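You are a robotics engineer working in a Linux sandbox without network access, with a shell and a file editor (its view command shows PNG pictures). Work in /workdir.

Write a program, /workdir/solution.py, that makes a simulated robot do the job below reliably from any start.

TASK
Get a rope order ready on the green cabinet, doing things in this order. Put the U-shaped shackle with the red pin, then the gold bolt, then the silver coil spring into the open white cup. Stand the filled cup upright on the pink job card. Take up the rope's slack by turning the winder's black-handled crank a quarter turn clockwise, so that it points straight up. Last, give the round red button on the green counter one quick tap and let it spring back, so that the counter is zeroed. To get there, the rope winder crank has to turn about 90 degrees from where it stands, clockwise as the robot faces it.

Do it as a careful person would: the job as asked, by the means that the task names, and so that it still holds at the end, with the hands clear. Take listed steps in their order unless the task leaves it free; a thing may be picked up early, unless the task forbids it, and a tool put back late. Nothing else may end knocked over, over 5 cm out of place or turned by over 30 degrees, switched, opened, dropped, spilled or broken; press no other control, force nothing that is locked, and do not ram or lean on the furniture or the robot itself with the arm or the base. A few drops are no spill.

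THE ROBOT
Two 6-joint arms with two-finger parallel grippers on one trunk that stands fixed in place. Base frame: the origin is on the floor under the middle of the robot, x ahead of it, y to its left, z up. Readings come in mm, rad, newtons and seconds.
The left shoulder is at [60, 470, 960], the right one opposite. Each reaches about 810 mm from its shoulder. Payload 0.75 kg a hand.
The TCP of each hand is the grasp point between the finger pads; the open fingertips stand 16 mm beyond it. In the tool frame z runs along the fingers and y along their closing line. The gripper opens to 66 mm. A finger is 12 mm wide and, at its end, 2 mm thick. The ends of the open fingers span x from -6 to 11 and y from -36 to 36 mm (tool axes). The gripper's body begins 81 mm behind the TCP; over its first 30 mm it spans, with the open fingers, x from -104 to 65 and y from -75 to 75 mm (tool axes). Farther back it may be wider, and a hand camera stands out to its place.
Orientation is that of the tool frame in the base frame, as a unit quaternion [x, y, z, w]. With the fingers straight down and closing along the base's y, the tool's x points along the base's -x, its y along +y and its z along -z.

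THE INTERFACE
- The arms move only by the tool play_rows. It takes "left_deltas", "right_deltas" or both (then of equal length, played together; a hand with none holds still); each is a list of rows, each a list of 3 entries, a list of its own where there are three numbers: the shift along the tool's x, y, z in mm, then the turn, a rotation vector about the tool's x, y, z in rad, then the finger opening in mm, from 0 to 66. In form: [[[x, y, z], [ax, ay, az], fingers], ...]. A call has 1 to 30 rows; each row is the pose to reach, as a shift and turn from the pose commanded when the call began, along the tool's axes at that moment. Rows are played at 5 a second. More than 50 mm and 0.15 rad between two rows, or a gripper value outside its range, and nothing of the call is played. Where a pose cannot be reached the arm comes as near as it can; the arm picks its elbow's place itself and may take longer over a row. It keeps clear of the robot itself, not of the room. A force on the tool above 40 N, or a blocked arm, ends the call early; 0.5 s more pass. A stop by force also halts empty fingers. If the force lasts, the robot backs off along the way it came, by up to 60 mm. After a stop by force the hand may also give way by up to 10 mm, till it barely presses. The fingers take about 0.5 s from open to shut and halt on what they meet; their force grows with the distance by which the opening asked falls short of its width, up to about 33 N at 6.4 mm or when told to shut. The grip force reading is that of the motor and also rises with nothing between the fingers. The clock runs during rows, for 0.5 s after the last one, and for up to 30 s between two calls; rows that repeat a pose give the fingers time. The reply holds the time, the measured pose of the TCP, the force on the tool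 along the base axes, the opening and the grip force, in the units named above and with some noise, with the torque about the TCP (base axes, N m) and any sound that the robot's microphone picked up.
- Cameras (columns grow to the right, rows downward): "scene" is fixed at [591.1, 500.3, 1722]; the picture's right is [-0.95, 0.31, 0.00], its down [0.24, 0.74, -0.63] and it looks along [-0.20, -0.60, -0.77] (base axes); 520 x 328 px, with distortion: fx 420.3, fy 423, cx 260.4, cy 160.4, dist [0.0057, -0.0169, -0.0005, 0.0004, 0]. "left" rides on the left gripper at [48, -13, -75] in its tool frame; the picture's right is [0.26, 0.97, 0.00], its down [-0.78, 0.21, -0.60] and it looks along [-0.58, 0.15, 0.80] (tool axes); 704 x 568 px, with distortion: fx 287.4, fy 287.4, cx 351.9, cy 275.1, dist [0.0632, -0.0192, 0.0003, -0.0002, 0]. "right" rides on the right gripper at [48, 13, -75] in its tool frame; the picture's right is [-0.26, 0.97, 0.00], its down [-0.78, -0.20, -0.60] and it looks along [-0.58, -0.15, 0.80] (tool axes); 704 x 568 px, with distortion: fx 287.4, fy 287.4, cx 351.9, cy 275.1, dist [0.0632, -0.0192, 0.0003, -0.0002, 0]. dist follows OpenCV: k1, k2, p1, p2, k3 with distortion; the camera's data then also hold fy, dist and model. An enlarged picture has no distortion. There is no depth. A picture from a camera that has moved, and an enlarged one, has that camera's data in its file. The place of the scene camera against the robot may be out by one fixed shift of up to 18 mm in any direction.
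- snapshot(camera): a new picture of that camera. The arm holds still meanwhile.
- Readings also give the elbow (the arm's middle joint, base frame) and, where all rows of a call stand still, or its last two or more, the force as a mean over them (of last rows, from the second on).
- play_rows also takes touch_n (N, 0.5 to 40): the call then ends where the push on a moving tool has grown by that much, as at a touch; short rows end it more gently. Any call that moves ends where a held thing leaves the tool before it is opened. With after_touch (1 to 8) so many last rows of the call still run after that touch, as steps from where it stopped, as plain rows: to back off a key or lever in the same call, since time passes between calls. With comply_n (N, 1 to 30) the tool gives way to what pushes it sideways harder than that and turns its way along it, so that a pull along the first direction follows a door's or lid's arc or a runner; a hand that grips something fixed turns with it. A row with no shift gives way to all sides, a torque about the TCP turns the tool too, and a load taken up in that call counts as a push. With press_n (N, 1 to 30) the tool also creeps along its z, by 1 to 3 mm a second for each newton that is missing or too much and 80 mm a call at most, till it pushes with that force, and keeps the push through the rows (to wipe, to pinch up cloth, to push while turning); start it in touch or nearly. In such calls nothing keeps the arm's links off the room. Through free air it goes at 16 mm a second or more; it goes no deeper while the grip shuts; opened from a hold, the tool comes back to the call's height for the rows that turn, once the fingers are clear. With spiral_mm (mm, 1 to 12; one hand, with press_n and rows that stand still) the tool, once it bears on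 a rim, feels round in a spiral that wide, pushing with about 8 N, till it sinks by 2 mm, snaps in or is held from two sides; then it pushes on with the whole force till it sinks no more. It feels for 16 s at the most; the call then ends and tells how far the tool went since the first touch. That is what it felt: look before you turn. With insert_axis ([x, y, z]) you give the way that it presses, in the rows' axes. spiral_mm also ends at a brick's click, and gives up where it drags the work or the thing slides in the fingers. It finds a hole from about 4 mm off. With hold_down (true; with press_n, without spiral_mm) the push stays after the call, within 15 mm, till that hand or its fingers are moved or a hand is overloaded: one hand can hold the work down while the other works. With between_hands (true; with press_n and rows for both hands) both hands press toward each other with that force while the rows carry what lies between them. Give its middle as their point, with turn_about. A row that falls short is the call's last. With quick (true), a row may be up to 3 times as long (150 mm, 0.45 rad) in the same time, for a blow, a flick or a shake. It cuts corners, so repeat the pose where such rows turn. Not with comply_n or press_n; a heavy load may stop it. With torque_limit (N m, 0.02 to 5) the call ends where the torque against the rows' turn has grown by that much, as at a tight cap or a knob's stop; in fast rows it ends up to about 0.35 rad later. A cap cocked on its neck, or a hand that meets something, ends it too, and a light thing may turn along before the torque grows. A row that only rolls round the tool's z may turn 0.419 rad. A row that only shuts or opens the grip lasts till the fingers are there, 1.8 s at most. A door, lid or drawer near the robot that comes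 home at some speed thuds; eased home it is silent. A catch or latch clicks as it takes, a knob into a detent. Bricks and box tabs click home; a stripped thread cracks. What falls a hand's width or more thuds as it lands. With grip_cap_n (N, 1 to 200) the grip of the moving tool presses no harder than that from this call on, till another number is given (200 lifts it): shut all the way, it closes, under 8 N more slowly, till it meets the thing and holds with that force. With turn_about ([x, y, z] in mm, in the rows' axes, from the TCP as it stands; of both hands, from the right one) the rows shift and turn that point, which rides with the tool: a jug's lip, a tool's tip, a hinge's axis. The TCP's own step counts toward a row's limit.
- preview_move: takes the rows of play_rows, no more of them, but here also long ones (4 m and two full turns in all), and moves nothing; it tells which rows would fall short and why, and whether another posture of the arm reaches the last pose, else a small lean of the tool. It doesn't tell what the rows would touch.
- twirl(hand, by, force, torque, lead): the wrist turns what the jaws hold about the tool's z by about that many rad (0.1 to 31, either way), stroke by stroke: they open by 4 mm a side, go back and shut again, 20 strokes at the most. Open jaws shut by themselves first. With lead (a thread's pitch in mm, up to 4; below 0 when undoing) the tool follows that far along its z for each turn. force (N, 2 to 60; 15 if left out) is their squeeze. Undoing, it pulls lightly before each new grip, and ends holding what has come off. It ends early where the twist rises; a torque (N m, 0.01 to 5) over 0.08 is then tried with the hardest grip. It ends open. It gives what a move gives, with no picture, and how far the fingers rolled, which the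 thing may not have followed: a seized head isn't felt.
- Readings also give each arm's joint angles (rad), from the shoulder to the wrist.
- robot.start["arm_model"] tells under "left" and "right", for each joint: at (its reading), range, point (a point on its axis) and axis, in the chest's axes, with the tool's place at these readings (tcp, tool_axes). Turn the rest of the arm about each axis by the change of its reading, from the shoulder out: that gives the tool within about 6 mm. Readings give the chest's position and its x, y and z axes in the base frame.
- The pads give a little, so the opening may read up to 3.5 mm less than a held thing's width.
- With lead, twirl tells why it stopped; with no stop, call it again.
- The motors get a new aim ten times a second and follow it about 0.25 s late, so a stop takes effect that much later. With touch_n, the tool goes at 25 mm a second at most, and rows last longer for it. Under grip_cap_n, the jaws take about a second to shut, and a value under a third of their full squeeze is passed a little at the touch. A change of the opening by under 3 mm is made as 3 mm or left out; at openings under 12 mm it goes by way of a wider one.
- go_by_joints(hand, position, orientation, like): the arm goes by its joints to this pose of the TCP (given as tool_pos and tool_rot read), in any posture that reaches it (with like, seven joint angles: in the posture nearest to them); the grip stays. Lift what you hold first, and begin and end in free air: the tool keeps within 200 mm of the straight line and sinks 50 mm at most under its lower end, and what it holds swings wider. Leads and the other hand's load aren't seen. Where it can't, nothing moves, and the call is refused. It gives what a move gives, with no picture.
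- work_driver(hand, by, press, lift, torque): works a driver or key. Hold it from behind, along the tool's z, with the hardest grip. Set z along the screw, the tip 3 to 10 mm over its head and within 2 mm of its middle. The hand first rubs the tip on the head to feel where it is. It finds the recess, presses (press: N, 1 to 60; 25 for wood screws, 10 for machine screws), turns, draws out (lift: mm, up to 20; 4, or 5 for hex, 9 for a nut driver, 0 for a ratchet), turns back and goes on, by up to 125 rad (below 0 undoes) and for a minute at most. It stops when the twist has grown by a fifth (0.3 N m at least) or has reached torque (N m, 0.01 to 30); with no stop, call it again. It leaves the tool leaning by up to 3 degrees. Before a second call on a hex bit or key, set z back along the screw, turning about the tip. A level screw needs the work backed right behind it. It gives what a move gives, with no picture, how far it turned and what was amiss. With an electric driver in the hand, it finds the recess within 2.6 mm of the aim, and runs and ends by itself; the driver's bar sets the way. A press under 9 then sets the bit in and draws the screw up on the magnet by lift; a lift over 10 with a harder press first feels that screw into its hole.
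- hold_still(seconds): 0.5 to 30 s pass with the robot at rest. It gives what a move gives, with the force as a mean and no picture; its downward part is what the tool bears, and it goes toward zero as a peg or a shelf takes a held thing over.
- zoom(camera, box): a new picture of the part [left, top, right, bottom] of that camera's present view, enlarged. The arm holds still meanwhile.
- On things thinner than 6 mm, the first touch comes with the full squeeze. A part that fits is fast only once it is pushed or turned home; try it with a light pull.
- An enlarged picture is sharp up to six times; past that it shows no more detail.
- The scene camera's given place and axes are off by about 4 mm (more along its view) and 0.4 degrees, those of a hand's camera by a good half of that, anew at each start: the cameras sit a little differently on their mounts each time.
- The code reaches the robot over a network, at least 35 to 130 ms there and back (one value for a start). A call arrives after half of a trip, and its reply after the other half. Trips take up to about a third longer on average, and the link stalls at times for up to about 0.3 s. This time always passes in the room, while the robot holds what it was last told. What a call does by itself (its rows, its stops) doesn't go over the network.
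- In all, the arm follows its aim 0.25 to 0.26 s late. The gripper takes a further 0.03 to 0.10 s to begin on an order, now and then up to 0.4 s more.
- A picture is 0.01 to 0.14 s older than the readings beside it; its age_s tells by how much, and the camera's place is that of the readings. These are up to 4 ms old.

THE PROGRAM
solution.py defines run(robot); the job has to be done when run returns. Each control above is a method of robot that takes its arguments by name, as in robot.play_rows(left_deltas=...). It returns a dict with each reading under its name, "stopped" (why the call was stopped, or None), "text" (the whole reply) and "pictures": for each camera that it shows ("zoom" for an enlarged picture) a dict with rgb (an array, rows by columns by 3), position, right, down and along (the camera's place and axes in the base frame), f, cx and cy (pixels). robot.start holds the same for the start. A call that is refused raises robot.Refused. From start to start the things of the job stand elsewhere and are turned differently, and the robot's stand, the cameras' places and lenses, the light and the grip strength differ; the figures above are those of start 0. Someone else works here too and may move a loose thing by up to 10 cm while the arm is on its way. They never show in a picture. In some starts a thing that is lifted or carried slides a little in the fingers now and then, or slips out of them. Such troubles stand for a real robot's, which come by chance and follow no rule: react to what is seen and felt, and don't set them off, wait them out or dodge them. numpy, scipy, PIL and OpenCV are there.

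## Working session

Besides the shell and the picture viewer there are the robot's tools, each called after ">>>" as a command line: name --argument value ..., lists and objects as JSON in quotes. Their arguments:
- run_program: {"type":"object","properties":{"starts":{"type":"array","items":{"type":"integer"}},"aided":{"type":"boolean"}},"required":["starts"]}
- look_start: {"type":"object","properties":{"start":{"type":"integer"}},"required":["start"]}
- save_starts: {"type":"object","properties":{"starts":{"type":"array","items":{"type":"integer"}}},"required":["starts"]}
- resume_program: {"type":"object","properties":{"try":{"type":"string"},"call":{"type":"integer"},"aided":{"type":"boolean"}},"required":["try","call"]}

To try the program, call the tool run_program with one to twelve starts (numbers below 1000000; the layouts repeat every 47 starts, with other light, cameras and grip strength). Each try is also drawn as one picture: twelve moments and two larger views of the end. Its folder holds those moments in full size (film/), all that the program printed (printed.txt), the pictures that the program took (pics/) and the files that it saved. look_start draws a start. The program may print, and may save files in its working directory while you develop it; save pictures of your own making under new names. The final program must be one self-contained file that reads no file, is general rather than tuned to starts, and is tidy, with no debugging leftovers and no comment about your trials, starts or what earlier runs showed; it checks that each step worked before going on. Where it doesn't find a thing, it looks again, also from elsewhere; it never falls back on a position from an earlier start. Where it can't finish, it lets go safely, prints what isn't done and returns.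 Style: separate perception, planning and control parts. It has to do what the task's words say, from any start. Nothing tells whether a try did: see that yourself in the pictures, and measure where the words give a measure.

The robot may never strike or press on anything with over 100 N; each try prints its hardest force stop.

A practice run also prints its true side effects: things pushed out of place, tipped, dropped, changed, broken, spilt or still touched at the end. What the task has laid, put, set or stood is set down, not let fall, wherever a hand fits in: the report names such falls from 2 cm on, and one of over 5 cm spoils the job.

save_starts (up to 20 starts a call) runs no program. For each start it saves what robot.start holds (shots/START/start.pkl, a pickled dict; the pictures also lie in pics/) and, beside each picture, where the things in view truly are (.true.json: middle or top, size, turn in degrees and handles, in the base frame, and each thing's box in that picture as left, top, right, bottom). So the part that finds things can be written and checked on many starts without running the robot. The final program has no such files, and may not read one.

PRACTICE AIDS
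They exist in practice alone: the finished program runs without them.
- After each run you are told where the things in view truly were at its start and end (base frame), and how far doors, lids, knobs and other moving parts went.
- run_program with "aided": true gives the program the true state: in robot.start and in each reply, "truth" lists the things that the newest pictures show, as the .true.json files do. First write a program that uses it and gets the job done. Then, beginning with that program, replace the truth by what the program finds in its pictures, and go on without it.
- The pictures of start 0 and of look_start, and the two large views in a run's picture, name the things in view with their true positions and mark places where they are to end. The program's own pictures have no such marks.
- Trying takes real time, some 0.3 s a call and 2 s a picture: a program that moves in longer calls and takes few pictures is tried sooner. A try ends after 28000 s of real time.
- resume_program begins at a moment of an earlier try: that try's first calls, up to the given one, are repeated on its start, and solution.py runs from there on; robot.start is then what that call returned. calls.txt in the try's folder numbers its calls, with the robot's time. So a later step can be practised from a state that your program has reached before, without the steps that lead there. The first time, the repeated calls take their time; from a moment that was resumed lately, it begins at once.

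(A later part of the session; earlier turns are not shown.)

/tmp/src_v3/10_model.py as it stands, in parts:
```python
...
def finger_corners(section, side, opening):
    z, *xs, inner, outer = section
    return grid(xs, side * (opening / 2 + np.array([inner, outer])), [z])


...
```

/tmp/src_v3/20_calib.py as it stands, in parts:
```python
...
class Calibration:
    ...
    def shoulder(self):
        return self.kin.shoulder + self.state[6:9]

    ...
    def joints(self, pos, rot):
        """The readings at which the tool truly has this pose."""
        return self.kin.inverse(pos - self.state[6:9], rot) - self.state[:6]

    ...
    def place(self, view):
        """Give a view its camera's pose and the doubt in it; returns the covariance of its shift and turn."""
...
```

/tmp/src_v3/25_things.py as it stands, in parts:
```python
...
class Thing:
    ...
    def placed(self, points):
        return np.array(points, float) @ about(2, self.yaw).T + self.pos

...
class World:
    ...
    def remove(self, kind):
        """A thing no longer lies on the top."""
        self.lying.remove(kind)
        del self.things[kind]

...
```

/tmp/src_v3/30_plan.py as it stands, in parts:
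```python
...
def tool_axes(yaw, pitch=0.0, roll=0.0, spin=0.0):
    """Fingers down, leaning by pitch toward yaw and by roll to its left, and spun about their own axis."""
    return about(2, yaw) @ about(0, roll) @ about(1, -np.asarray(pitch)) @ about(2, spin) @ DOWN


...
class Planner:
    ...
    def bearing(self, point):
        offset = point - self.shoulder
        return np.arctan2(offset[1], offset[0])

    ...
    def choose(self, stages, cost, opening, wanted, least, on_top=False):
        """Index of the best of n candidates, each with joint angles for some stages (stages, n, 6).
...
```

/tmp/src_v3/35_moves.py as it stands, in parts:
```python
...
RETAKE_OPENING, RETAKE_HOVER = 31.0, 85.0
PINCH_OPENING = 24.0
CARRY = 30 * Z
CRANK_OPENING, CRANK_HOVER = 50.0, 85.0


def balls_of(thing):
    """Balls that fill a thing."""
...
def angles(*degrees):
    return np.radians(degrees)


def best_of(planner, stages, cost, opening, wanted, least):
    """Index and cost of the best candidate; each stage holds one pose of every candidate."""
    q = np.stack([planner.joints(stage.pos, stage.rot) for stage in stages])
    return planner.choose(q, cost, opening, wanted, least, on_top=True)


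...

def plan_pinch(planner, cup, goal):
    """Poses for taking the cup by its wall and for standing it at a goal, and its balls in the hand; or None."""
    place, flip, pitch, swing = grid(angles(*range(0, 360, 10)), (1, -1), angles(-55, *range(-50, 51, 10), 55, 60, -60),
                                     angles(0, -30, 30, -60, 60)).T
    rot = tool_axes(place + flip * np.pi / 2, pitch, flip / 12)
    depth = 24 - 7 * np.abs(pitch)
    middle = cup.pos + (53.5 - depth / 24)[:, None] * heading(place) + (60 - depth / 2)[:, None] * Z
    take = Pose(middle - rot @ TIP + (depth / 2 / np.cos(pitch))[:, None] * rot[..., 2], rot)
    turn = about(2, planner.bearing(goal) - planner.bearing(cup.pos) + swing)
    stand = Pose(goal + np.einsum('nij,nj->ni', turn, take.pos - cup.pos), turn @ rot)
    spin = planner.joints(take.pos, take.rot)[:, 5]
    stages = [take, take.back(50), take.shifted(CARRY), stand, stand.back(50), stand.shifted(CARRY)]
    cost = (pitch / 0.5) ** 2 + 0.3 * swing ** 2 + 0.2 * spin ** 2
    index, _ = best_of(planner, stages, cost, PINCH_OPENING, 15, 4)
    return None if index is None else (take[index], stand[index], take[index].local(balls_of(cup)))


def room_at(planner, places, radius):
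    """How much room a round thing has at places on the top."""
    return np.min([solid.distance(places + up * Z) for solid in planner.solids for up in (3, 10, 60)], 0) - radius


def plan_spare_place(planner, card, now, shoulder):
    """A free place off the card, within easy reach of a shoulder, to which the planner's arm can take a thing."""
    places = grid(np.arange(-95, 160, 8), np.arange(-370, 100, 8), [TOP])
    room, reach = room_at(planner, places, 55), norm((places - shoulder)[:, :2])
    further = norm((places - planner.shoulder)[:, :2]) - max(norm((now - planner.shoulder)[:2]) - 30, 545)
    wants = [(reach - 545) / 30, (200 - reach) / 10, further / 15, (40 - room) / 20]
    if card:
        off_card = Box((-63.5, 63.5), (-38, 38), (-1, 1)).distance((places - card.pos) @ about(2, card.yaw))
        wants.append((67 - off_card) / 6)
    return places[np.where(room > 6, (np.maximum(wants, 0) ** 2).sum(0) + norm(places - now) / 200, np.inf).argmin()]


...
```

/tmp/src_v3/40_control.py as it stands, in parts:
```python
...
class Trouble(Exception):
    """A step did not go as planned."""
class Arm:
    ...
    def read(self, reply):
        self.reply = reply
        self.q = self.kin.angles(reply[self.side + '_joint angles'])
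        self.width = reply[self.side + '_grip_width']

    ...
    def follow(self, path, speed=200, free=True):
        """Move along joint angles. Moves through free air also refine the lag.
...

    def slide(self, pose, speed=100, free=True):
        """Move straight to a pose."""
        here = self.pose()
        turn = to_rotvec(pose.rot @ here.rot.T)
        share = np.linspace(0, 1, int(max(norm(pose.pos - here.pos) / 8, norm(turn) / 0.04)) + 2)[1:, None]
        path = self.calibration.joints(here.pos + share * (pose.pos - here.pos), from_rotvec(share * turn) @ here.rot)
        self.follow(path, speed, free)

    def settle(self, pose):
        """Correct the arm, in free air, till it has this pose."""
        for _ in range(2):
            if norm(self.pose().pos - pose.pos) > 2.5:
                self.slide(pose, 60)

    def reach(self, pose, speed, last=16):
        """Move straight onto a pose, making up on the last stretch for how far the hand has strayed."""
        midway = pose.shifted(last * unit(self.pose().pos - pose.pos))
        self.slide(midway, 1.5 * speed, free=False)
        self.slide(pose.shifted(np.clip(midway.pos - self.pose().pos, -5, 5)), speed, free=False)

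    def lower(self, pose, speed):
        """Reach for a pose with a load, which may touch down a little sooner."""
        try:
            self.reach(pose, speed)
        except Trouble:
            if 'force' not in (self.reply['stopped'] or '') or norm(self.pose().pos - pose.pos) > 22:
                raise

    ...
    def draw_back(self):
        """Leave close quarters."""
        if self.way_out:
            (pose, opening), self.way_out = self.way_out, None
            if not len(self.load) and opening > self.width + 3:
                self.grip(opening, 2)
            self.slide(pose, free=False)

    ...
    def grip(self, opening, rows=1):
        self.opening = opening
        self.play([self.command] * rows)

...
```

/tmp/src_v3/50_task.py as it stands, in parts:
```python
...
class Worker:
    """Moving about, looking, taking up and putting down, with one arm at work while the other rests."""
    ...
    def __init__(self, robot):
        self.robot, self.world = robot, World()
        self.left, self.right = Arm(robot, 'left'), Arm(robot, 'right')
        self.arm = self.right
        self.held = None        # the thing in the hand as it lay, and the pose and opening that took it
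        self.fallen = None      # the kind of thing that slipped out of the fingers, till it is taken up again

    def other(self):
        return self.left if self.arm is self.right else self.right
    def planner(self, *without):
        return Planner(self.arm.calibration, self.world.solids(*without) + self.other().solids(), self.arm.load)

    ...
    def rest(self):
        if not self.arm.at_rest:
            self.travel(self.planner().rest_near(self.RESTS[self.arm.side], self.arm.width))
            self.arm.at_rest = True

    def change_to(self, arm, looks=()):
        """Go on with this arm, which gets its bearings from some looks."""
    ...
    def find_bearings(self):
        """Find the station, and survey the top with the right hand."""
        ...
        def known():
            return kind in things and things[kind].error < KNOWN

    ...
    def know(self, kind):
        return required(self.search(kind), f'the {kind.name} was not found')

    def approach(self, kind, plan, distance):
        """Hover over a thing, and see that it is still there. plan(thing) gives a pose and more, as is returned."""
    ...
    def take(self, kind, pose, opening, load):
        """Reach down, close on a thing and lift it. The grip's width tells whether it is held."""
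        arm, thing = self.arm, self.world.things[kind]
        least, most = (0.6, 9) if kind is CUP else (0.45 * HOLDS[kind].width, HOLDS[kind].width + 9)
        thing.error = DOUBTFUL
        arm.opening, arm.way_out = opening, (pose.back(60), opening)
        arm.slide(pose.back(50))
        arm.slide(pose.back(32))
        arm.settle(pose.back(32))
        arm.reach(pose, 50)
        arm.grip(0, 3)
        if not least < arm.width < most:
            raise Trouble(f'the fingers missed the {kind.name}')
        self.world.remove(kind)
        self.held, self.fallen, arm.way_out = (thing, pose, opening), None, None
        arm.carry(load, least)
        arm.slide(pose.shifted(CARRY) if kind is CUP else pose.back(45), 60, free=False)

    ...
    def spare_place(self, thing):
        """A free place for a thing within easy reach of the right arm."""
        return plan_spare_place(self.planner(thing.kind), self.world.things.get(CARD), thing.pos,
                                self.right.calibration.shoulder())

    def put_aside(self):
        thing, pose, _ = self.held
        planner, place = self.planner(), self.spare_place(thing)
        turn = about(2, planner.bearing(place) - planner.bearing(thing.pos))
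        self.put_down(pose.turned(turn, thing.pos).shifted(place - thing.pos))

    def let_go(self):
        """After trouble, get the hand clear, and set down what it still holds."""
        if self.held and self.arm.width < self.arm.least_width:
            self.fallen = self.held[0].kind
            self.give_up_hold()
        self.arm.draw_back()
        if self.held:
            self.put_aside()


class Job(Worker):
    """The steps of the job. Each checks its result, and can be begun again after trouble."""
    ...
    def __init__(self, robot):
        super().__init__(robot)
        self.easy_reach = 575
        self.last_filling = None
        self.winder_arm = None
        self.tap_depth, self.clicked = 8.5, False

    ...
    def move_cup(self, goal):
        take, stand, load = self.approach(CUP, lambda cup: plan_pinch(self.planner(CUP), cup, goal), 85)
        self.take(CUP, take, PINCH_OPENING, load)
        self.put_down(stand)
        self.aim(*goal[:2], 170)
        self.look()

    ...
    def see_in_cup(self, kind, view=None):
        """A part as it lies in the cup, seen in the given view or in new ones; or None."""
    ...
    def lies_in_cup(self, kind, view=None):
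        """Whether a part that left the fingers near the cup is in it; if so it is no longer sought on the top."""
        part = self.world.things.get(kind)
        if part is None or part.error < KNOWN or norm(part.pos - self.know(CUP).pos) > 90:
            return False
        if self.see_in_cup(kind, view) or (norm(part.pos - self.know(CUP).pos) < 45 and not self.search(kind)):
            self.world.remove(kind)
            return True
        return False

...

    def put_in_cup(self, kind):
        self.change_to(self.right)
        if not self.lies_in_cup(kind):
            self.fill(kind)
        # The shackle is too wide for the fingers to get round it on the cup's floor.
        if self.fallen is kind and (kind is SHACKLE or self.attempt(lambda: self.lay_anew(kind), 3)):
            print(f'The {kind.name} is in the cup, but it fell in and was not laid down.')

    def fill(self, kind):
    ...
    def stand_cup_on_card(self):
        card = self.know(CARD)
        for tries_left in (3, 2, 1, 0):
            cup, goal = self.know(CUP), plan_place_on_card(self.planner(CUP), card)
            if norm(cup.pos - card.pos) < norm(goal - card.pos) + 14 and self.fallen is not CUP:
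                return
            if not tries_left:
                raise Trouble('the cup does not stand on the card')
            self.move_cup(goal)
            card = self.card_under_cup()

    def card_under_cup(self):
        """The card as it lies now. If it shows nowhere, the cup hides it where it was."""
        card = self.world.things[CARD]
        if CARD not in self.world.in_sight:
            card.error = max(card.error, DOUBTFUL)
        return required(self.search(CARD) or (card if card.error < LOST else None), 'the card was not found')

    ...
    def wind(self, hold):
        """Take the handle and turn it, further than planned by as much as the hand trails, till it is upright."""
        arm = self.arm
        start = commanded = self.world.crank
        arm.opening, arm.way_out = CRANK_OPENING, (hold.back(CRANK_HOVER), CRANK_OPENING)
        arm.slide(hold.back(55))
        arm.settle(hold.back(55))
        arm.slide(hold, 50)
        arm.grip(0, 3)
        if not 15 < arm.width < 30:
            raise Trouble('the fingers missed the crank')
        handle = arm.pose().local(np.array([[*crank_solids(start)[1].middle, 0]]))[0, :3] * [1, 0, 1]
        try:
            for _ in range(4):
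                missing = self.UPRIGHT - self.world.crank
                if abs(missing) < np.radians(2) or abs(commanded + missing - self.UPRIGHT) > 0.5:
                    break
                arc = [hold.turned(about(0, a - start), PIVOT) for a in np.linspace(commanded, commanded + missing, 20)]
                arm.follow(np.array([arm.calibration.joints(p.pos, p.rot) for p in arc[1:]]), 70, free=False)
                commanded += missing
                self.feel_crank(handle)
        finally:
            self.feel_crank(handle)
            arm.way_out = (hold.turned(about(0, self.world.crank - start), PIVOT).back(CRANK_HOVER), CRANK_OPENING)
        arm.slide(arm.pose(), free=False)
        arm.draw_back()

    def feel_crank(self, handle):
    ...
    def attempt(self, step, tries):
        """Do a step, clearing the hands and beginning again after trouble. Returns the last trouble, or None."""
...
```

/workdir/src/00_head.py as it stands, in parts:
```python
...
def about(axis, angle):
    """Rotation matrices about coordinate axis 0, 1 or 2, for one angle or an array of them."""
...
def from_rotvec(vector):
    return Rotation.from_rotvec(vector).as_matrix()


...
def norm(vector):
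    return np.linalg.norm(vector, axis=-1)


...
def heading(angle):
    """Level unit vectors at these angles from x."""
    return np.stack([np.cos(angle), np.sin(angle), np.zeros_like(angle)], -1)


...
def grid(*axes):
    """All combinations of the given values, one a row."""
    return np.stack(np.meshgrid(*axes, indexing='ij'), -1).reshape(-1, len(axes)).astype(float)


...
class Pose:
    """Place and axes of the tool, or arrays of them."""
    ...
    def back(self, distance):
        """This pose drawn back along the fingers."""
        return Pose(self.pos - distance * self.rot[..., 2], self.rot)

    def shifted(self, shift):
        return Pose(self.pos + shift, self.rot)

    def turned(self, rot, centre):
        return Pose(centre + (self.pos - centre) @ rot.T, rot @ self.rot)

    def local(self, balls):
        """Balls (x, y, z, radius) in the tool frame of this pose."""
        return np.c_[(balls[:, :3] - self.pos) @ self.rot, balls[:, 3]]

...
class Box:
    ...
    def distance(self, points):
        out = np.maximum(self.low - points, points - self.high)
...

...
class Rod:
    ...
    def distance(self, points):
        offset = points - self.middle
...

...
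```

```bash
cd /workdir; python3 - <<'E'
def sub(f,a,b):
    s=open(f).read(); assert s.count(a)==1,(f,a,s.count(a)); open(f,'w').write(s.replace(a,b))
f='src/35_moves.py'
sub(f,'''def plan_spare_place(planner, card, now, shoulder):
    """A free place off the card, within easy reach of a shoulder, to which the planner's arm can take a thing."""
''','''def off_card(card, places):
    """How far places on the top are from a card."""
    return Box((-63.5, 63.5), (-38, 38), (-1, 1)).distance((places - card.pos) @ about(2, card.yaw))


def card_turn(card, home):
    """The least turn that lines a card up with its home."""
    return (home.yaw - card.yaw + np.pi / 2) % np.pi - np.pi / 2


def plan_drag(planner, card, home):
    """Poses between which both fingertips, pressed on the card, slide it to its home; or None."""
    along, turn, pitch = grid((0, -12, 12, -24, 24), angles(*range(0, 360, 30)), angles(*range(-50, 51, 10))).T
    rot = tool_axes(card.yaw + turn, pitch)
    tips = np.vstack([finger_corners(FINGER[0], side, DRAG_OPENING) for side in (1, -1)])
    start = Pose(card.placed(along[:, None] * X) - rot @ TIP, rot)
    start.pos[:, 2] = TOP - DRAG_PRESS - (rot[:, 2] @ tips.T).min(1)
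    end = start.turned(about(2, card_turn(card, home)), card.pos).shifted(home.pos - card.pos)
    over_edge = CABINET.distance((np.einsum('nij,kj->nki', rot, tips) + start.pos[:, None]) * [1, 1, 0] + 800 * Z)
    cost = ((pitch / 0.5) ** 2 + (along / 30) ** 2 + np.sin(turn) ** 2 * -0.5
            + 0.15 * planner.joints(start.pos, rot)[:, 5] ** 2)
    cost[over_edge.max(1) > -8] = np.inf
    index, _ = best_of(planner, [start, start.back(DRAG_HOVER), end, end.back(DRAG_HOVER)], cost, DRAG_OPENING, 15, 4)
    return None if index is None else (start[index], end[index])


def plan_spare_place(planner, cards, now, shoulder):
    """A free place off the cards, within easy reach of a shoulder, to which the planner's arm can take a thing."""
''')
sub(f,'''    if card:
        off_card = Box((-63.5, 63.5), (-38, 38), (-1, 1)).distance((places - card.pos) @ about(2, card.yaw))
        wants.append((67 - off_card) / 6)
''','''    wants += [(67 - off_card(card, places)) / 6 for card in cards]
''')
sub(f,'''CRANK_OPENING, CRANK_HOVER = 50.0, 85.0
''','''DRAG_OPENING, DRAG_HOVER, DRAG_PRESS = 50.0, 90.0, 4.0
CRANK_OPENING, CRANK_HOVER = 50.0, 85.0
''')
f='src/50_task.py'
sub(f,'''till it is taken up again
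''','''till it is taken up again
        self.card_home = None   # the card as it lay before the first such slip
''')
sub(f,'''        return plan_spare_place(self.planner(thing.kind), self.world.things.get(CARD), thing.pos,
                                self.right.calibration.shoulder())
''','''        return plan_spare_place(self.planner(thing.kind), self.cards(), thing.pos, self.right.calibration.shoulder())

    def cards(self):
        """The card as it lies and as it should lie, as far as these are known."""
        return [card for card in (self.world.things.get(CARD), self.card_home) if card]
''')
sub(f,'''            self.fallen = self.held[0].kind
''','''            self.fallen, self.card_home = self.held[0].kind, self.card_home or self.world.things.get(CARD)
''')
sub(f,'''        for tries_left in (3, 2, 1, 0):
            cup, goal''','''        for tries_left in (3, 2, 1, 0):
            if self.knocked(card) and tries_left:
                card = self.put_card_back()
            cup, goal''')
sub(f,'''    def card_under_cup(self):
''','''    def knocked(self, card):
        """Whether a thing that slipped has knocked the card out of its place."""
        home = self.card_home
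        return home is not None and (norm(card.pos - home.pos) > 36 or abs(card_turn(card, home)) > np.radians(22))

    def put_card_back(self):
        """Clear the cup away, and slide the card home under the fingertips. Returns it as it then lies."""
        arm, cup = self.arm, self.know(CUP)
        if min(off_card(card, cup.pos) for card in self.cards()) < 52:
            self.move_cup(self.spare_place(cup))
        start, end = self.approach(CARD, lambda card: plan_drag(self.planner(), card, self.card_home), DRAG_HOVER)
        self.world.things[CARD].error = DOUBTFUL
        arm.opening, arm.way_out = DRAG_OPENING, (start.back(DRAG_HOVER), DRAG_OPENING)
        arm.slide(start.back(35))
        arm.reach(start, 30)
        arm.way_out = (end.back(DRAG_HOVER), DRAG_OPENING)
        arm.slide(end, 35, free=False)
        arm.draw_back()
        return self.know(CARD)

    def card_under_cup(self):
''')
sub(f,'''        arm.slide(arm.pose(), free=False)
        arm.draw_back()
''','''        if commanded > self.world.crank:
            arm.slide(arm.pose(), free=False)
        arm.draw_back()
''')
E
cat > dev/x_drag.py <<'E'

def run(robot):
    job=Job(robot); job.find_bearings(); arm=job.arm
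    pose,opening,load=job.approach(SHACKLE, job.grasp, 60)
    s=job.know(SHACKLE)
    for x,y in ((0,0),(0,17)):
        p=Pose(s.placed([x,y,1])-pose.rot@TIP,pose.rot)
        arm.opening=0 if y==0 else 24
        arm.slide(p.back(30)); arm.settle(p.back(30)); arm.lower(p,30)
        print('U',x,y,arm.pose().pos-p.pos,arm.reply['right_wrist_force'])
        if y:
            arm.grip(0,4); w=arm.width
            arm.slide(p.back(18),40,free=False); print('leg',w,arm.width)
            arm.slide(p,40,free=False); arm.grip(24,2)
        arm.slide(p.back(60))
    home=job.know(CARD); print('card',home.pos,np.degrees(home.yaw))
    for shift,turn in (([-35,-35,0],0.5),([0,0,0],0)):
        job.card_home=Thing(CARD,home.pos+shift,home.yaw+turn)
        c=job.put_card_back()
        print('wanted',job.card_home.pos,np.degrees(job.card_home.yaw),'got',c.pos,np.degrees(c.yaw))
    job.rest()
E
dev/build.sh dev/x_drag.py
```

```text
(no output)
```

>>> run_program --starts '[33,36]'

```text
start 33: the program ran to its end; ended at 70 s after 54 calls; force stops 2, the hardest at 46 N; side effects: none; picture: runs/033_start33/film.png
truly, at the start (base frame, mm): shackle middle [276.0, -387.0, 885.0], turned 167.0 degrees; stain cup middle [581.0, -146.0, 910.0], turned -69.0 degrees; hex bolt middle [276.0, -244.0, 891.0], turned -41.0 degrees; coil spring middle [423.0, -218.0, 889.0], turned 12.0 degrees; index card middle [463.0, -325.0, 881.0], turned 91.0 degrees; rope winder crank middle [484.0, 12.0, 1050.0], turned to 90.0 degrees (shut 0.0, open 360.0); counter reset button middle [411.0, 195.0, 935.0], slid to -0.0 (shut 0.0, open 6.0); rope reel middle [530.0, 200.0, 1180.0], turned to 55.8 degrees (shut 0.0, open 360.0); stock spares drawer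 middle [362.0, -293.0, 778.0], slid to 0.0 (shut 0.0, open 288.0); stock pliers drawer middle [362.0, 193.0, 778.0], slid to 0.0 (shut 0.0, open 288.0); stock drivers drawer middle [362.0, -50.0, 778.0], slid to 0.0 (shut 0.0, open 288.0); new oil filter middle [609.0, -300.0, 918.0], turned -90.0 degrees; organizer m4 drawer middle [546.0, -557.0, 1229.0], slid to -0.0 (shut 0.0, open 116.0)
truly, at the end (base frame, mm): shackle middle [288.0, -376.0, 885.0], turned 175.0 degrees; stain cup middle [581.0, -146.0, 910.0], turned -69.0 degrees; hex bolt middle [276.0, -244.0, 891.0], turned -41.0 degrees; coil spring middle [423.0, -218.0, 889.0], turned 12.0 degrees; index card middle [464.0, -327.0, 881.0], turned 91.0 degrees; rope winder crank middle [484.0, 12.0, 1050.0], turned to 90.0 degrees (shut 0.0, open 360.0); counter reset button middle [411.0, 195.0, 935.0], slid to -0.0 (shut 0.0, open 6.0); hex nut middle [356.0, -612.0, 886.0], turned -81.0 degrees; rope reel middle [530.0, 200.0, 1180.0], turned to 55.8 degrees (shut 0.0, open 360.0); stock spares drawer middle [362.0, -293.0, 778.0], slid to 0.0 (shut 0.0, open 288.0); hex nut middle [320.0, -650.0, 886.0], turned -108.0 degrees; organizer m4 drawer middle [546.0, -557.0, 1229.0], slid to -0.0 (shut 0.0, open 116.0); stock pliers drawer middle [362.0, 193.0, 778.0], slid to 0.0 (shut 0.0, open 288.0); hex nut middle [360.0, -678.0, 886.0], turned -70.0 degrees; nut bin middle [500.0, -600.0, 917.0], turned -90.0 degrees; stock bits drawer middle [362.0, -607.0, 778.0], slid to 0.0 (shut 0.0, open 288.0)
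truly, parts that move: rope winder crank turns from 0 (shut) to 360 (open) degrees: 90 at the start, 90 to 90 on the way, 90 at the end; counter reset button slides from 0 (shut) to 6 (open) mm: -0 at the start, -0 to -0 on the way, -0 at the end; rope reel turns from 0 (shut) to 360 (open) degrees: 55.8 at the start, 55.8 to 55.8 on the way, 55.8 at the end; stock spares drawer slides from 0 (shut) to 288 (open) mm: 0 at the start, 0 to 0 on the way, 0 at the end; stock pliers drawer slides from 0 (shut) to 288 (open) mm: 0 at the start, 0 to 0 on the way, 0 at the end; stock drivers drawer slides from 0 (shut) to 288 (open) mm: 0 at the start, 0 to 0 on the way, 0 at the end; organizer m4 drawer slides from 0 (shut) to 116 (open) mm: -0 at the start, -0 to -0 on the way, -0 at the end; stock bits drawer slides from 0 (shut) to 288 (open) mm: 0 at the start, 0 to 0 on the way, 0 at the end
   [call 19 stopped: stopped in row 3 (right hand): the force on the tool passed its limit at 41 N (the readings are from after the stop); the commanded pose is now the me]
U 0 0 [ 3.5  2.4 10.1] [-1.1, 1.1, -0.3]
   [call 25 stopped: stopped in row 4 (right hand): the force on the tool passed its limit at 46 N (the readings are from after the stop); the commanded pose is now the me]
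U 0 17 [4.4 1.4 9.4] [-1.5, 0.7, 2.6]
leg 0.0 0.0
card [  42.5 -335.5  880. ] 90.71831756238034
wanted [   7.5 -370.5  880. ] 119.36620731892148 got [  16.  -367.5  880. ] 108.8619810748564
wanted [  42.5 -335.5  880. ] 90.71831756238034 got [  43.5 -337.5  880. ] 91.67324722093173

start 36: the program ran to its end; ended at 74 s after 52 calls; force stops 0; side effects: none; picture: runs/033_start36/film.png
truly, at the start (base frame, mm): shackle middle [407.0, -276.0, 885.0], turned -56.0 degrees; stain cup middle [511.0, -84.0, 910.0], turned -104.0 degrees; hex bolt middle [441.0, -178.0, 891.0], turned 176.0 degrees; coil spring middle [396.0, 95.0, 889.0], turned 65.0 degrees; index card middle [530.0, -235.0, 881.0], turned 90.0 degrees; rope winder crank middle [584.0, 112.0, 1050.0], turned to 90.0 degrees (shut 0.0, open 360.0); counter reset button middle [511.0, 295.0, 935.0], slid to -0.0 (shut 0.0, open 6.0); hex nut middle [420.0, -550.0, 886.0], turned -108.0 degrees; hex nut middle [456.0, -512.0, 886.0], turned -81.0 degrees; hex nut middle [460.0, -578.0, 886.0], turned -70.0 degrees; organizer m4 drawer middle [646.0, -457.0, 1229.0], slid to -0.0 (shut 0.0, open 116.0); organizer m5 drawer middle [646.0, -538.0, 1229.0], slid to 0.0 (shut 0.0, open 116.0); organizer 5/16 drawer middle [646.0, -457.0, 1295.0], slid to 0.0 (shut 0.0, open 116.0); organizer m6 drawer middle [646.0, -619.0, 1229.0], slid to 0.0 (shut 0.0, open 116.0); nut bin middle [600.0, -500.0, 917.0], turned -90.0 degrees; rope reel middle [630.0, 300.0, 1180.0], turned to 55.8 degrees (shut 0.0, open 360.0)
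truly, at the end (base frame, mm): shackle middle [415.0, -270.0, 885.0], turned -56.0 degrees; stain cup middle [511.0, -84.0, 910.0], turned -104.0 degrees; hex bolt middle [441.0, -178.0, 891.0], turned 176.0 degrees; coil spring middle [396.0, 95.0, 889.0], turned 65.0 degrees; index card middle [536.0, -236.0, 881.0], turned 91.0 degrees; rope winder crank middle [584.0, 112.0, 1050.0], turned to 90.0 degrees (shut 0.0, open 360.0); counter reset button middle [511.0, 295.0, 935.0], slid to -0.0 (shut 0.0, open 6.0); carburetor middle [417.0, -248.0, 763.0], turned -84.0 degrees; rope reel middle [630.0, 300.0, 1180.0], turned to 55.8 degrees (shut 0.0, open 360.0); hex nut middle [456.0, -512.0, 886.0], turned -81.0 degrees; stock spares drawer middle [462.0, -193.0, 778.0], slid to 0.0 (shut 0.0, open 288.0); hex nut middle [420.0, -550.0, 886.0], turned -108.0 degrees; new oil filter middle [650.0, -235.0, 917.0], turned -90.0 degrees; stock pliers drawer middle [462.0, 293.0, 778.0], slid to 0.0 (shut 0.0, open 288.0); organizer m4 drawer middle [646.0, -457.0, 1229.0], slid to -0.0 (shut 0.0, open 116.0); hex nut middle [460.0, -578.0, 886.0], turned -70.0 degrees
truly, parts that move: rope winder crank turns from 0 (shut) to 360 (open) degrees: 90 at the start, 90 to 90 on the way, 90 at the end; counter reset button slides from 0 (shut) to 6 (open) mm: -0 at the start, -0 to -0 on the way, -0 at the end; organizer m4 drawer slides from 0 (shut) to 116 (open) mm: -0 at the start, -0 to -0 on the way, -0 at the end; organizer m5 drawer slides from 0 (shut) to 116 (open) mm: 0 at the start, 0 to 0 on the way, 0 at the end; organizer 5/16 drawer slides from 0 (shut) to 116 (open) mm: 0 at the start, 0 to 0 on the way, 0 at the end; organizer m6 drawer slides from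 0 (shut) to 116 (open) mm: 0 at the start, 0 to 0 on the way, 0 at the end; rope reel turns from 0 (shut) to 360 (open) degrees: 55.8 at the start, 55.8 to 55.8 on the way, 55.8 at the end; stock spares drawer slides from 0 (shut) to 288 (open) mm: 0 at the start, 0 to 0 on the way, 0 at the end
U 0 0 [ 1.  -0.4  9.2] [5.5, -0.1, 27.5]
U 0 17 [0.3 0.7 9.6] [-5.2, -3.0, 21.8]
leg 0.0 0.0
card [  13.5 -344.5  880. ] 89.76338790382896
wanted [ -21.5 -379.5  880. ] 118.41127766037012 got [  -9.  -377.5  880. ] 100.26761414789405
wanted [  13.5 -344.5  880. ] 89.76338790382896 got [  16.5 -346.5  880. ] 90.71831756238034
```

```bash
cd /workdir; python3 - <<'E'
def sub(f,a,b):
    s=open(f).read(); assert s.count(a)==1,(f,a,s.count(a)); open(f,'w').write(s.replace(a,b))
f='src/35_moves.py'
sub(f,'''def plan_pinch(planner, cup, goal):
''','''def pinches(cup, place, flip, pitch):
    """Poses that take the cup's wall at these places round it, with the fingers leaning along the wall."""
    rot = tool_axes(place + flip * np.pi / 2, pitch, flip / 12)
    depth = 24 - 7 * np.abs(pitch)
    middle = cup.pos + (53.5 - depth / 24)[:, None] * heading(place) + (60 - depth / 2)[:, None] * Z
    return Pose(middle - rot @ TIP + (depth / 2 / np.cos(pitch))[:, None] * rot[..., 2], rot)


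def plan_pinch(planner, cup, goal):
''')
sub(f,'''    rot = tool_axes(place + flip * np.pi / 2, pitch, flip / 12)
    depth = 24 - 7 * np.abs(pitch)
    middle = cup.pos + (53.5 - depth / 24)[:, None] * heading(place) + (60 - depth / 2)[:, None] * Z
    take = Pose(middle - rot @ TIP + (depth / 2 / np.cos(pitch))[:, None] * rot[..., 2], rot)
    turn = about(2, planner.bearing(goal) - planner.bearing(cup.pos) + swing)
    stand = Pose(goal + np.einsum('nij,nj->ni', turn, take.pos - cup.pos), turn @ rot)
''','''    take = pinches(cup, place, flip, pitch)
    turn = about(2, planner.bearing(goal) - planner.bearing(cup.pos) + swing)
    stand = take.turned(turn, cup.pos).shifted(goal - cup.pos)
''')
sub(f,'''def room_at(planner, places, radius):
''','''def plan_tipping(planner, cup):
    """The pose for taking the cup, poses that tip it low over its place, and where its load lands; or None."""
    place, flip, pitch, swing = grid(angles(*range(0, 360, 10)), (1, -1), angles(-60, -50, -40, 40, 50, 60),
                                     angles(*range(-90, 91, 30))).T
    take = pinches(cup, place, flip, pitch)
    tilt = -(TIPPED * flip * np.sign(pitch))[:, None] * heading(place)
    turns = [about(2, share * swing) @ from_rotvec(share * tilt) for share in np.linspace(0, 1, 11)]
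    arc = [take.turned(turn, cup.pos + 30 * Z).shifted(55 * Z) for turn in turns]
    landing = cup.pos + 50 * turns[-1][:, :, 2] * [1, 1, 0]
    room = np.minimum(room_at(planner, landing, 30), -CABINET.distance(landing - 400 * Z) - 50)
    q = np.stack([planner.joints(stage.pos, stage.rot) for stage in [take.back(85), take] + arc])
    cost = (np.maximum(50 - room, 0) / 30) ** 2 + 2 * (np.diff(q[2:], axis=0) ** 2).sum((0, 2))
    index, _ = planner.choose(q, cost, PINCH_OPENING, 15, 4)
    return None if index is None else (take[index], [pose[index] for pose in arc], landing[index])


def room_at(planner, places, radius):
''')
sub(f,'''PINCH_OPENING = 24.0
''','''PINCH_OPENING, TIPPED = 24.0, np.radians(128)
''')
sub(f,'50.0, 90.0, 4.0','50.0, 90.0, 3.0')
sub(f,'''    over_edge = CABINET.distance((np.einsum('nij,kj->nki', rot, tips) + start.pos[:, None]) * [1, 1, 0] + 800 * Z)
    cost = ((pitch / 0.5) ** 2 + (along / 30) ** 2 + np.sin(turn) ** 2 * -0.5
            + 0.15 * planner.joints(start.pos, rot)[:, 5] ** 2)
    cost[over_edge.max(1) > -8] = np.inf
''','''    cost = (pitch / 0.5) ** 2 + (along / 30) ** 2 + 0.15 * planner.joints(start.pos, rot)[:, 5] ** 2
    cost[inside_top(np.einsum('nij,kj->nki', rot, tips) + start.pos[:, None]).min(1) < 8] = np.inf
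''')
sub(f,'''-CABINET.distance(landing - 400 * Z) - 50)''','''inside_top(landing) - 50)''')
sub(f,'''def off_card(card, places):
''','''def inside_top(places):
    """How far places lie inside the borders of the top."""
    return np.minimum(places - CABINET.low, CABINET.high - places)[..., :2].min(-1)


def off_card(card, places):
''')
f='src/00_head.py'
sub(f,'''centre + (self.pos - centre) @ rot.T, rot @ self.rot)''','''centre + np.einsum('...ij,...j->...i', rot, self.pos - centre), rot @ self.rot)''')
f='src/40_control.py'
sub(f,'''    def slide(self, pose, speed=100, free=True):
''','''    def trace(self, poses, speed):
        """Move through poses that lie close together."""
        self.follow(np.array([self.calibration.joints(pose.pos, pose.rot) for pose in poses]), speed, free=False)

    def slide(self, pose, speed=100, free=True):
''')
f='src/50_task.py'
sub(f,'''                arm.follow(np.array([arm.calibration.joints(p.pos, p.rot) for p in arc[1:]]), 70, free=False)
''','''                arm.trace(arc[1:], 70)
''')
sub(f,'''        self.fallen = None      # the kind of thing that slipped out of the fingers, till it is taken up again
''','''        self.fallen = set()     # the kinds of things that slipped out of the fingers and were not taken up again
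''')
sub(f,'''        self.held, self.fallen, arm.way_out = (thing, pose, opening), None, None
''','''        self.fallen.discard(kind)
        self.held, arm.way_out = (thing, pose, opening), None
''')
sub(f,'''            self.fallen, self.card_home = self.held[0].kind, self.card_home or self.world.things.get(CARD)
''','''            self.fallen.add(self.held[0].kind)
            self.card_home = self.card_home or self.world.things.get(CARD)
''')
sub(f,'self.fallen is not CUP','CUP not in self.fallen')
sub(f,'''        self.last_filling = None
''','''        self.last_filling, self.tippings_left = None, 3
''')
sub(f,'''        part = self.world.things.get(kind)
        if part is None or''','''        part = self.world.things.get(kind)
        if kind not in self.world.lying:
            return True
        if part is None or''')
sub(f,'''    def put_in_cup(self, kind):
        self.change_to(self.right)
        if not self.lies_in_cup(kind):
            self.fill(kind)
        # The shackle is too wide for the fingers to get round it on the cup's floor.
        if self.fallen is kind and''','''    def tip_out(self):
        """Tip out a shackle that fell into the cup: in there the fingers do not fit round it."""
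        self.tippings_left -= 1
        take, arc, landing = self.approach(CUP, lambda cup: plan_tipping(self.planner(CUP), cup), 85)
        self.take(CUP, take, PINCH_OPENING, take.local(balls_of(self.world.things[CUP])))
        self.arm.trace(arc, 130)
        self.arm.trace([pose.shifted(25 * Z) for pose in arc[::-1]], 130)
        self.world.add(SHACKLE, landing)
        self.put_aside()
        if self.see_in_cup(SHACKLE):
            self.world.remove(SHACKLE)
            raise Trouble('the shackle did not come out of the cup')

    def put_in_cup(self, kind):
        self.change_to(self.right)
        if kind is SHACKLE and kind in self.fallen and self.tippings_left and self.lies_in_cup(kind):
            self.tip_out()
        if not self.lies_in_cup(kind):
            self.fill(kind)
        if kind in self.fallen and''')
E
cat > dev/x_tip.py <<'E'

_ap=Worker.approach; _done=set()
def _a(self,kind,plan,d):
    r=_ap(self,kind,plan,d)
    if kind is CUP and self.held and self.held[0].kind is SHACKLE and not _done:
        _done.add(1); arm=self.arm
        least,arm.least_width=arm.least_width,-1
        arm.grip(60,2); arm.grip(0,3); arm.least_width=least; raise Trouble('fake slip')
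    return r
Worker.approach=_a
_pt=plan_tipping
def plan_tipping(planner,cup):
    r=_pt(planner,cup)
    print('tipping',cup.pos,None if r is None else (r[0].rot[:,2],r[1][-1].rot[:,2],r[2]))
    return r
def run(robot):
    job=Job(robot); job.find_bearings()
    job.attempt(lambda: job.put_in_cup(SHACKLE), 6)
    job.rest()
E
dev/build.sh dev/x_tip.py
```

```text
(no output)
```

>>> run_program --starts '[35,36,41]'

```text
start 35: the program ran to its end; ended at 115 s after 81 calls; force stops 0; side effects: shackle was dropped, not set down; shackle was let fall 9 cm into its place; picture: runs/034_start35/film.png
truly, at the start (base frame, mm): shackle middle [367.0, -365.0, 885.0], turned -137.0 degrees; stain cup middle [537.0, -170.0, 910.0], turned -3.0 degrees; hex bolt middle [291.0, -76.0, 891.0], turned -81.0 degrees; coil spring middle [371.0, -38.0, 889.0], turned -157.0 degrees; index card middle [471.0, -334.0, 881.0], turned 103.0 degrees; rope winder crank middle [484.0, 12.0, 1050.0], turned to 90.0 degrees (shut 0.0, open 360.0); counter reset button middle [411.0, 195.0, 935.0], slid to -0.0 (shut 0.0, open 6.0); rope reel middle [530.0, 200.0, 1180.0], turned to 55.8 degrees (shut 0.0, open 360.0); stock pliers drawer middle [362.0, 193.0, 778.0], slid to 0.0 (shut 0.0, open 288.0); new oil filter middle [591.0, -300.0, 917.0], turned -90.0 degrees; stock drivers drawer middle [362.0, -50.0, 778.0], slid to 0.0 (shut 0.0, open 288.0); stock spares drawer middle [362.0, -293.0, 778.0], slid to 0.0 (shut 0.0, open 288.0); organizer m4 drawer middle [546.0, -557.0, 1229.0], slid to -0.0 (shut 0.0, open 116.0)
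truly, at the end (base frame, mm): shackle middle [385.0, -214.0, 889.0], turned 42.0 degrees; stain cup middle [390.0, -214.0, 910.0], turned 5.0 degrees; hex bolt middle [291.0, -76.0, 891.0], turned -81.0 degrees; coil spring middle [371.0, -38.0, 889.0], turned -157.0 degrees; index card middle [471.0, -334.0, 881.0], turned 103.0 degrees; rope winder crank middle [484.0, 12.0, 1050.0], turned to 90.0 degrees (shut 0.0, open 360.0); counter reset button middle [411.0, 195.0, 935.0], slid to -0.0 (shut 0.0, open 6.0); rope reel middle [530.0, 200.0, 1180.0], turned to 55.8 degrees (shut 0.0, open 360.0); stock spares drawer middle [362.0, -293.0, 778.0], slid to 0.0 (shut 0.0, open 288.0); hex nut middle [356.0, -612.0, 886.0], turned -81.0 degrees; stock pliers drawer middle [362.0, 193.0, 778.0], slid to 0.0 (shut 0.0, open 288.0); organizer m4 drawer middle [546.0, -557.0, 1229.0], slid to -0.0 (shut 0.0, open 116.0); new oil filter middle [591.0, -300.0, 917.0], turned -90.0 degrees; nut bin middle [500.0, -600.0, 917.0], turned -90.0 degrees; organizer 5/16 drawer middle [546.0, -557.0, 1295.0], slid to 0.0 (shut 0.0, open 116.0); stock bits drawer middle [362.0, -607.0, 778.0], slid to 0.0 (shut 0.0, open 288.0)
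truly, parts that move: rope winder crank turns from 0 (shut) to 360 (open) degrees: 90 at the start, 90 to 90 on the way, 90 at the end; counter reset button slides from 0 (shut) to 6 (open) mm: -0 at the start, -0 to -0 on the way, -0 at the end; rope reel turns from 0 (shut) to 360 (open) degrees: 55.8 at the start, 55.8 to 55.8 on the way, 55.8 at the end; stock pliers drawer slides from 0 (shut) to 288 (open) mm: 0 at the start, 0 to 0 on the way, 0 at the end; stock drivers drawer slides from 0 (shut) to 288 (open) mm: 0 at the start, 0 to 0 on the way, 0 at the end; stock spares drawer slides from 0 (shut) to 288 (open) mm: 0 at the start, 0 to 0 on the way, 0 at the end; organizer m4 drawer slides from 0 (shut) to 116 (open) mm: -0 at the start, -0 to -0 on the way, -0 at the end; organizer 5/16 drawer slides from 0 (shut) to 116 (open) mm: 0 at the start, 0 to 0 on the way, 0 at the end
   [call 25: heard: thud]
Trouble: fake slip
tipping [ 119.  -173.5  880. ] (array([ 0.1,  0.8, -0.6]), array([ 0.9, -0.4, -0.2]), array([  84.9, -153.8,  880. ]))
tipping [ 118. -174.  880.] (array([ 0.1,  0.8, -0.6]), array([ 0.9, -0.4, -0.2]), array([  83.9, -154.3,  880. ]))

start 36: the program ran to its end; ended at 154 s after 114 calls; force stops 0; side effects: shackle was dropped, not set down; shackle was let fall 10 cm into its place; picture: runs/034_start36/film.png
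truly, at the start (base frame, mm): shackle middle [407.0, -276.0, 885.0], turned -56.0 degrees; stain cup middle [511.0, -84.0, 910.0], turned -104.0 degrees; hex bolt middle [441.0, -178.0, 891.0], turned 176.0 degrees; coil spring middle [396.0, 95.0, 889.0], turned 65.0 degrees; index card middle [530.0, -235.0, 881.0], turned 90.0 degrees; rope winder crank middle [584.0, 112.0, 1050.0], turned to 90.0 degrees (shut 0.0, open 360.0); counter reset button middle [511.0, 295.0, 935.0], slid to -0.0 (shut 0.0, open 6.0); hex nut middle [420.0, -550.0, 886.0], turned -108.0 degrees; hex nut middle [456.0, -512.0, 886.0], turned -81.0 degrees; hex nut middle [460.0, -578.0, 886.0], turned -70.0 degrees; organizer m4 drawer middle [646.0, -457.0, 1229.0], slid to -0.0 (shut 0.0, open 116.0); organizer m5 drawer middle [646.0, -538.0, 1229.0], slid to 0.0 (shut 0.0, open 116.0); organizer 5/16 drawer middle [646.0, -457.0, 1295.0], slid to 0.0 (shut 0.0, open 116.0); organizer m6 drawer middle [646.0, -619.0, 1229.0], slid to 0.0 (shut 0.0, open 116.0); nut bin middle [600.0, -500.0, 917.0], turned -90.0 degrees; rope reel middle [630.0, 300.0, 1180.0], turned to 55.8 degrees (shut 0.0, open 360.0)
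truly, at the end (base frame, mm): shackle middle [425.0, -258.0, 889.0], turned -150.0 degrees; stain cup middle [421.0, -259.0, 910.0], turned -96.0 degrees; hex bolt middle [441.0, -178.0, 891.0], turned 176.0 degrees; coil spring middle [396.0, 95.0, 889.0], turned 65.0 degrees; index card middle [530.0, -235.0, 881.0], turned 90.0 degrees; rope winder crank middle [584.0, 112.0, 1050.0], turned to 90.0 degrees (shut 0.0, open 360.0); counter reset button middle [511.0, 295.0, 935.0], slid to -0.0 (shut 0.0, open 6.0); carburetor middle [417.0, -248.0, 763.0], turned -84.0 degrees; hex nut middle [456.0, -512.0, 886.0], turned -81.0 degrees; rope reel middle [630.0, 300.0, 1180.0], turned to 55.8 degrees (shut 0.0, open 360.0); stock spares drawer middle [462.0, -193.0, 778.0], slid to 0.0 (shut 0.0, open 288.0); hex nut middle [420.0, -550.0, 886.0], turned -108.0 degrees; new oil filter middle [650.0, -235.0, 917.0], turned -90.0 degrees; stock pliers drawer middle [462.0, 293.0, 778.0], slid to 0.0 (shut 0.0, open 288.0); organizer m4 drawer middle [646.0, -457.0, 1229.0], slid to -0.0 (shut 0.0, open 116.0); hex nut middle [460.0, -578.0, 886.0], turned -70.0 degrees
truly, parts that move: rope winder crank turns from 0 (shut) to 360 (open) degrees: 90 at the start, 90 to 90 on the way, 90 at the end; counter reset button slides from 0 (shut) to 6 (open) mm: -0 at the start, -0 to -0 on the way, -0 at the end; organizer m4 drawer slides from 0 (shut) to 116 (open) mm: -0 at the start, -0 to -0 on the way, -0 at the end; organizer m5 drawer slides from 0 (shut) to 116 (open) mm: 0 at the start, 0 to 0 on the way, 0 at the end; organizer 5/16 drawer slides from 0 (shut) to 116 (open) mm: 0 at the start, 0 to 0 on the way, 0 at the end; organizer m6 drawer slides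 from 0 (shut) to 116 (open) mm: 0 at the start, 0 to 0 on the way, 0 at the end; rope reel turns from 0 (shut) to 360 (open) degrees: 55.8 at the start, 55.8 to 55.8 on the way, 55.8 at the end; stock spares drawer slides from 0 (shut) to 288 (open) mm: 0 at the start, 0 to 0 on the way, 0 at the end
   [call 61: heard: thud]
Trouble: fake slip
tipping [ -85.8 -175.8  880. ] (array([ 0.7, -0.5, -0.5]), array([-0.7,  0.6, -0.4]), array([ -55.6, -201.1,  880. ]))
tipping [ -83.8 -175.8  880. ] (array([ 0.7, -0.5, -0.5]), array([-0.7,  0.6, -0.4]), array([ -53.6, -201.1,  880. ]))

start 41: the program ran to its end; ended at 127 s after 94 calls; force stops 0; side effects: job card was pushed out of place; shackle was dropped, not set down; shackle was let fall 8 cm into its place; picture: runs/034_start41/film.png
truly, at the start (base frame, mm): shackle middle [427.0, -317.0, 885.0], turned 179.0 degrees; stain cup middle [569.0, -123.0, 910.0], turned -10.0 degrees; hex bolt middle [445.0, -141.0, 891.0], turned 8.0 degrees; coil spring middle [490.0, 42.0, 889.0], turned 158.0 degrees; index card middle [534.0, -319.0, 881.0], turned -75.0 degrees; rope winder crank middle [634.0, 62.0, 1050.0], turned to 90.0 degrees (shut 0.0, open 360.0); counter reset button middle [561.0, 245.0, 935.0], slid to -0.0 (shut 0.0, open 6.0); rope reel middle [680.0, 250.0, 1180.0], turned to 55.8 degrees (shut 0.0, open 360.0)
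truly, at the end (base frame, mm): stain cup middle [470.0, -61.0, 910.0], turned 12.0 degrees; hex bolt middle [445.0, -141.0, 891.0], turned 8.0 degrees; coil spring middle [490.0, 42.0, 889.0], turned 158.0 degrees; index card middle [501.0, -334.0, 881.0], turned -36.0 degrees; rope winder crank middle [634.0, 62.0, 1050.0], turned to 90.0 degrees (shut 0.0, open 360.0); counter reset button middle [561.0, 245.0, 935.0], slid to -0.0 (shut 0.0, open 6.0); carburetor middle [467.0, -298.0, 763.0], turned -84.0 degrees; hex nut middle [506.0, -562.0, 886.0], turned -81.0 degrees; stock spares drawer middle [512.0, -243.0, 778.0], slid to 0.0 (shut 0.0, open 288.0); new oil filter middle [667.0, -250.0, 917.0], turned -90.0 degrees; hex nut middle [470.0, -600.0, 886.0], turned -108.0 degrees; rope reel middle [680.0, 250.0, 1180.0], turned to 55.8 degrees (shut 0.0, open 360.0); organizer m4 drawer middle [696.0, -507.0, 1229.0], slid to -0.0 (shut 0.0, open 116.0); hex nut middle [510.0, -628.0, 886.0], turned -70.0 degrees; stock pliers drawer middle [512.0, 243.0, 778.0], slid to 0.0 (shut 0.0, open 288.0); nut bin middle [650.0, -550.0, 917.0], turned -90.0 degrees
truly, parts that move: rope winder crank turns from 0 (shut) to 360 (open) degrees: 90 at the start, 90 to 90 on the way, 90 at the end; counter reset button slides from 0 (shut) to 6 (open) mm: -0 at the start, -0 to -0 on the way, -0 at the end; rope reel turns from 0 (shut) to 360 (open) degrees: 55.8 at the start, 55.8 to 55.8 on the way, 55.8 at the end; stock pliers drawer slides from 0 (shut) to 288 (open) mm: 0 at the start, 0 to 0 on the way, 0 at the end; organizer m4 drawer slides from 0 (shut) to 116 (open) mm: -0 at the start, -0 to -0 on the way, -0 at the end; stock spares drawer slides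 from 0 (shut) to 288 (open) mm: 0 at the start, 0 to 0 on the way, 0 at the end; organizer 5/16 drawer slides from 0 (shut) to 116 (open) mm: 0 at the start, 0 to 0 on the way, 0 at the end; organizer clips drawer slides from 0 (shut) to 116 (open) mm: 0 at the start, 0 to 0 on the way, 0 at the end
   [call 43: heard: thud]
Trouble: fake slip
tipping [ -17.1 -242.7  880. ] (array([ 0.5, -0.6, -0.6]), array([-0.1,  1. , -0.2]), array([ -10.3, -281.5,  880. ]))
tipping [ -16.5 -244.   880. ] (array([ 0.5, -0.6, -0.6]), array([-0.1,  1. , -0.2]), array([  -9.7, -282.8,  880. ]))
```

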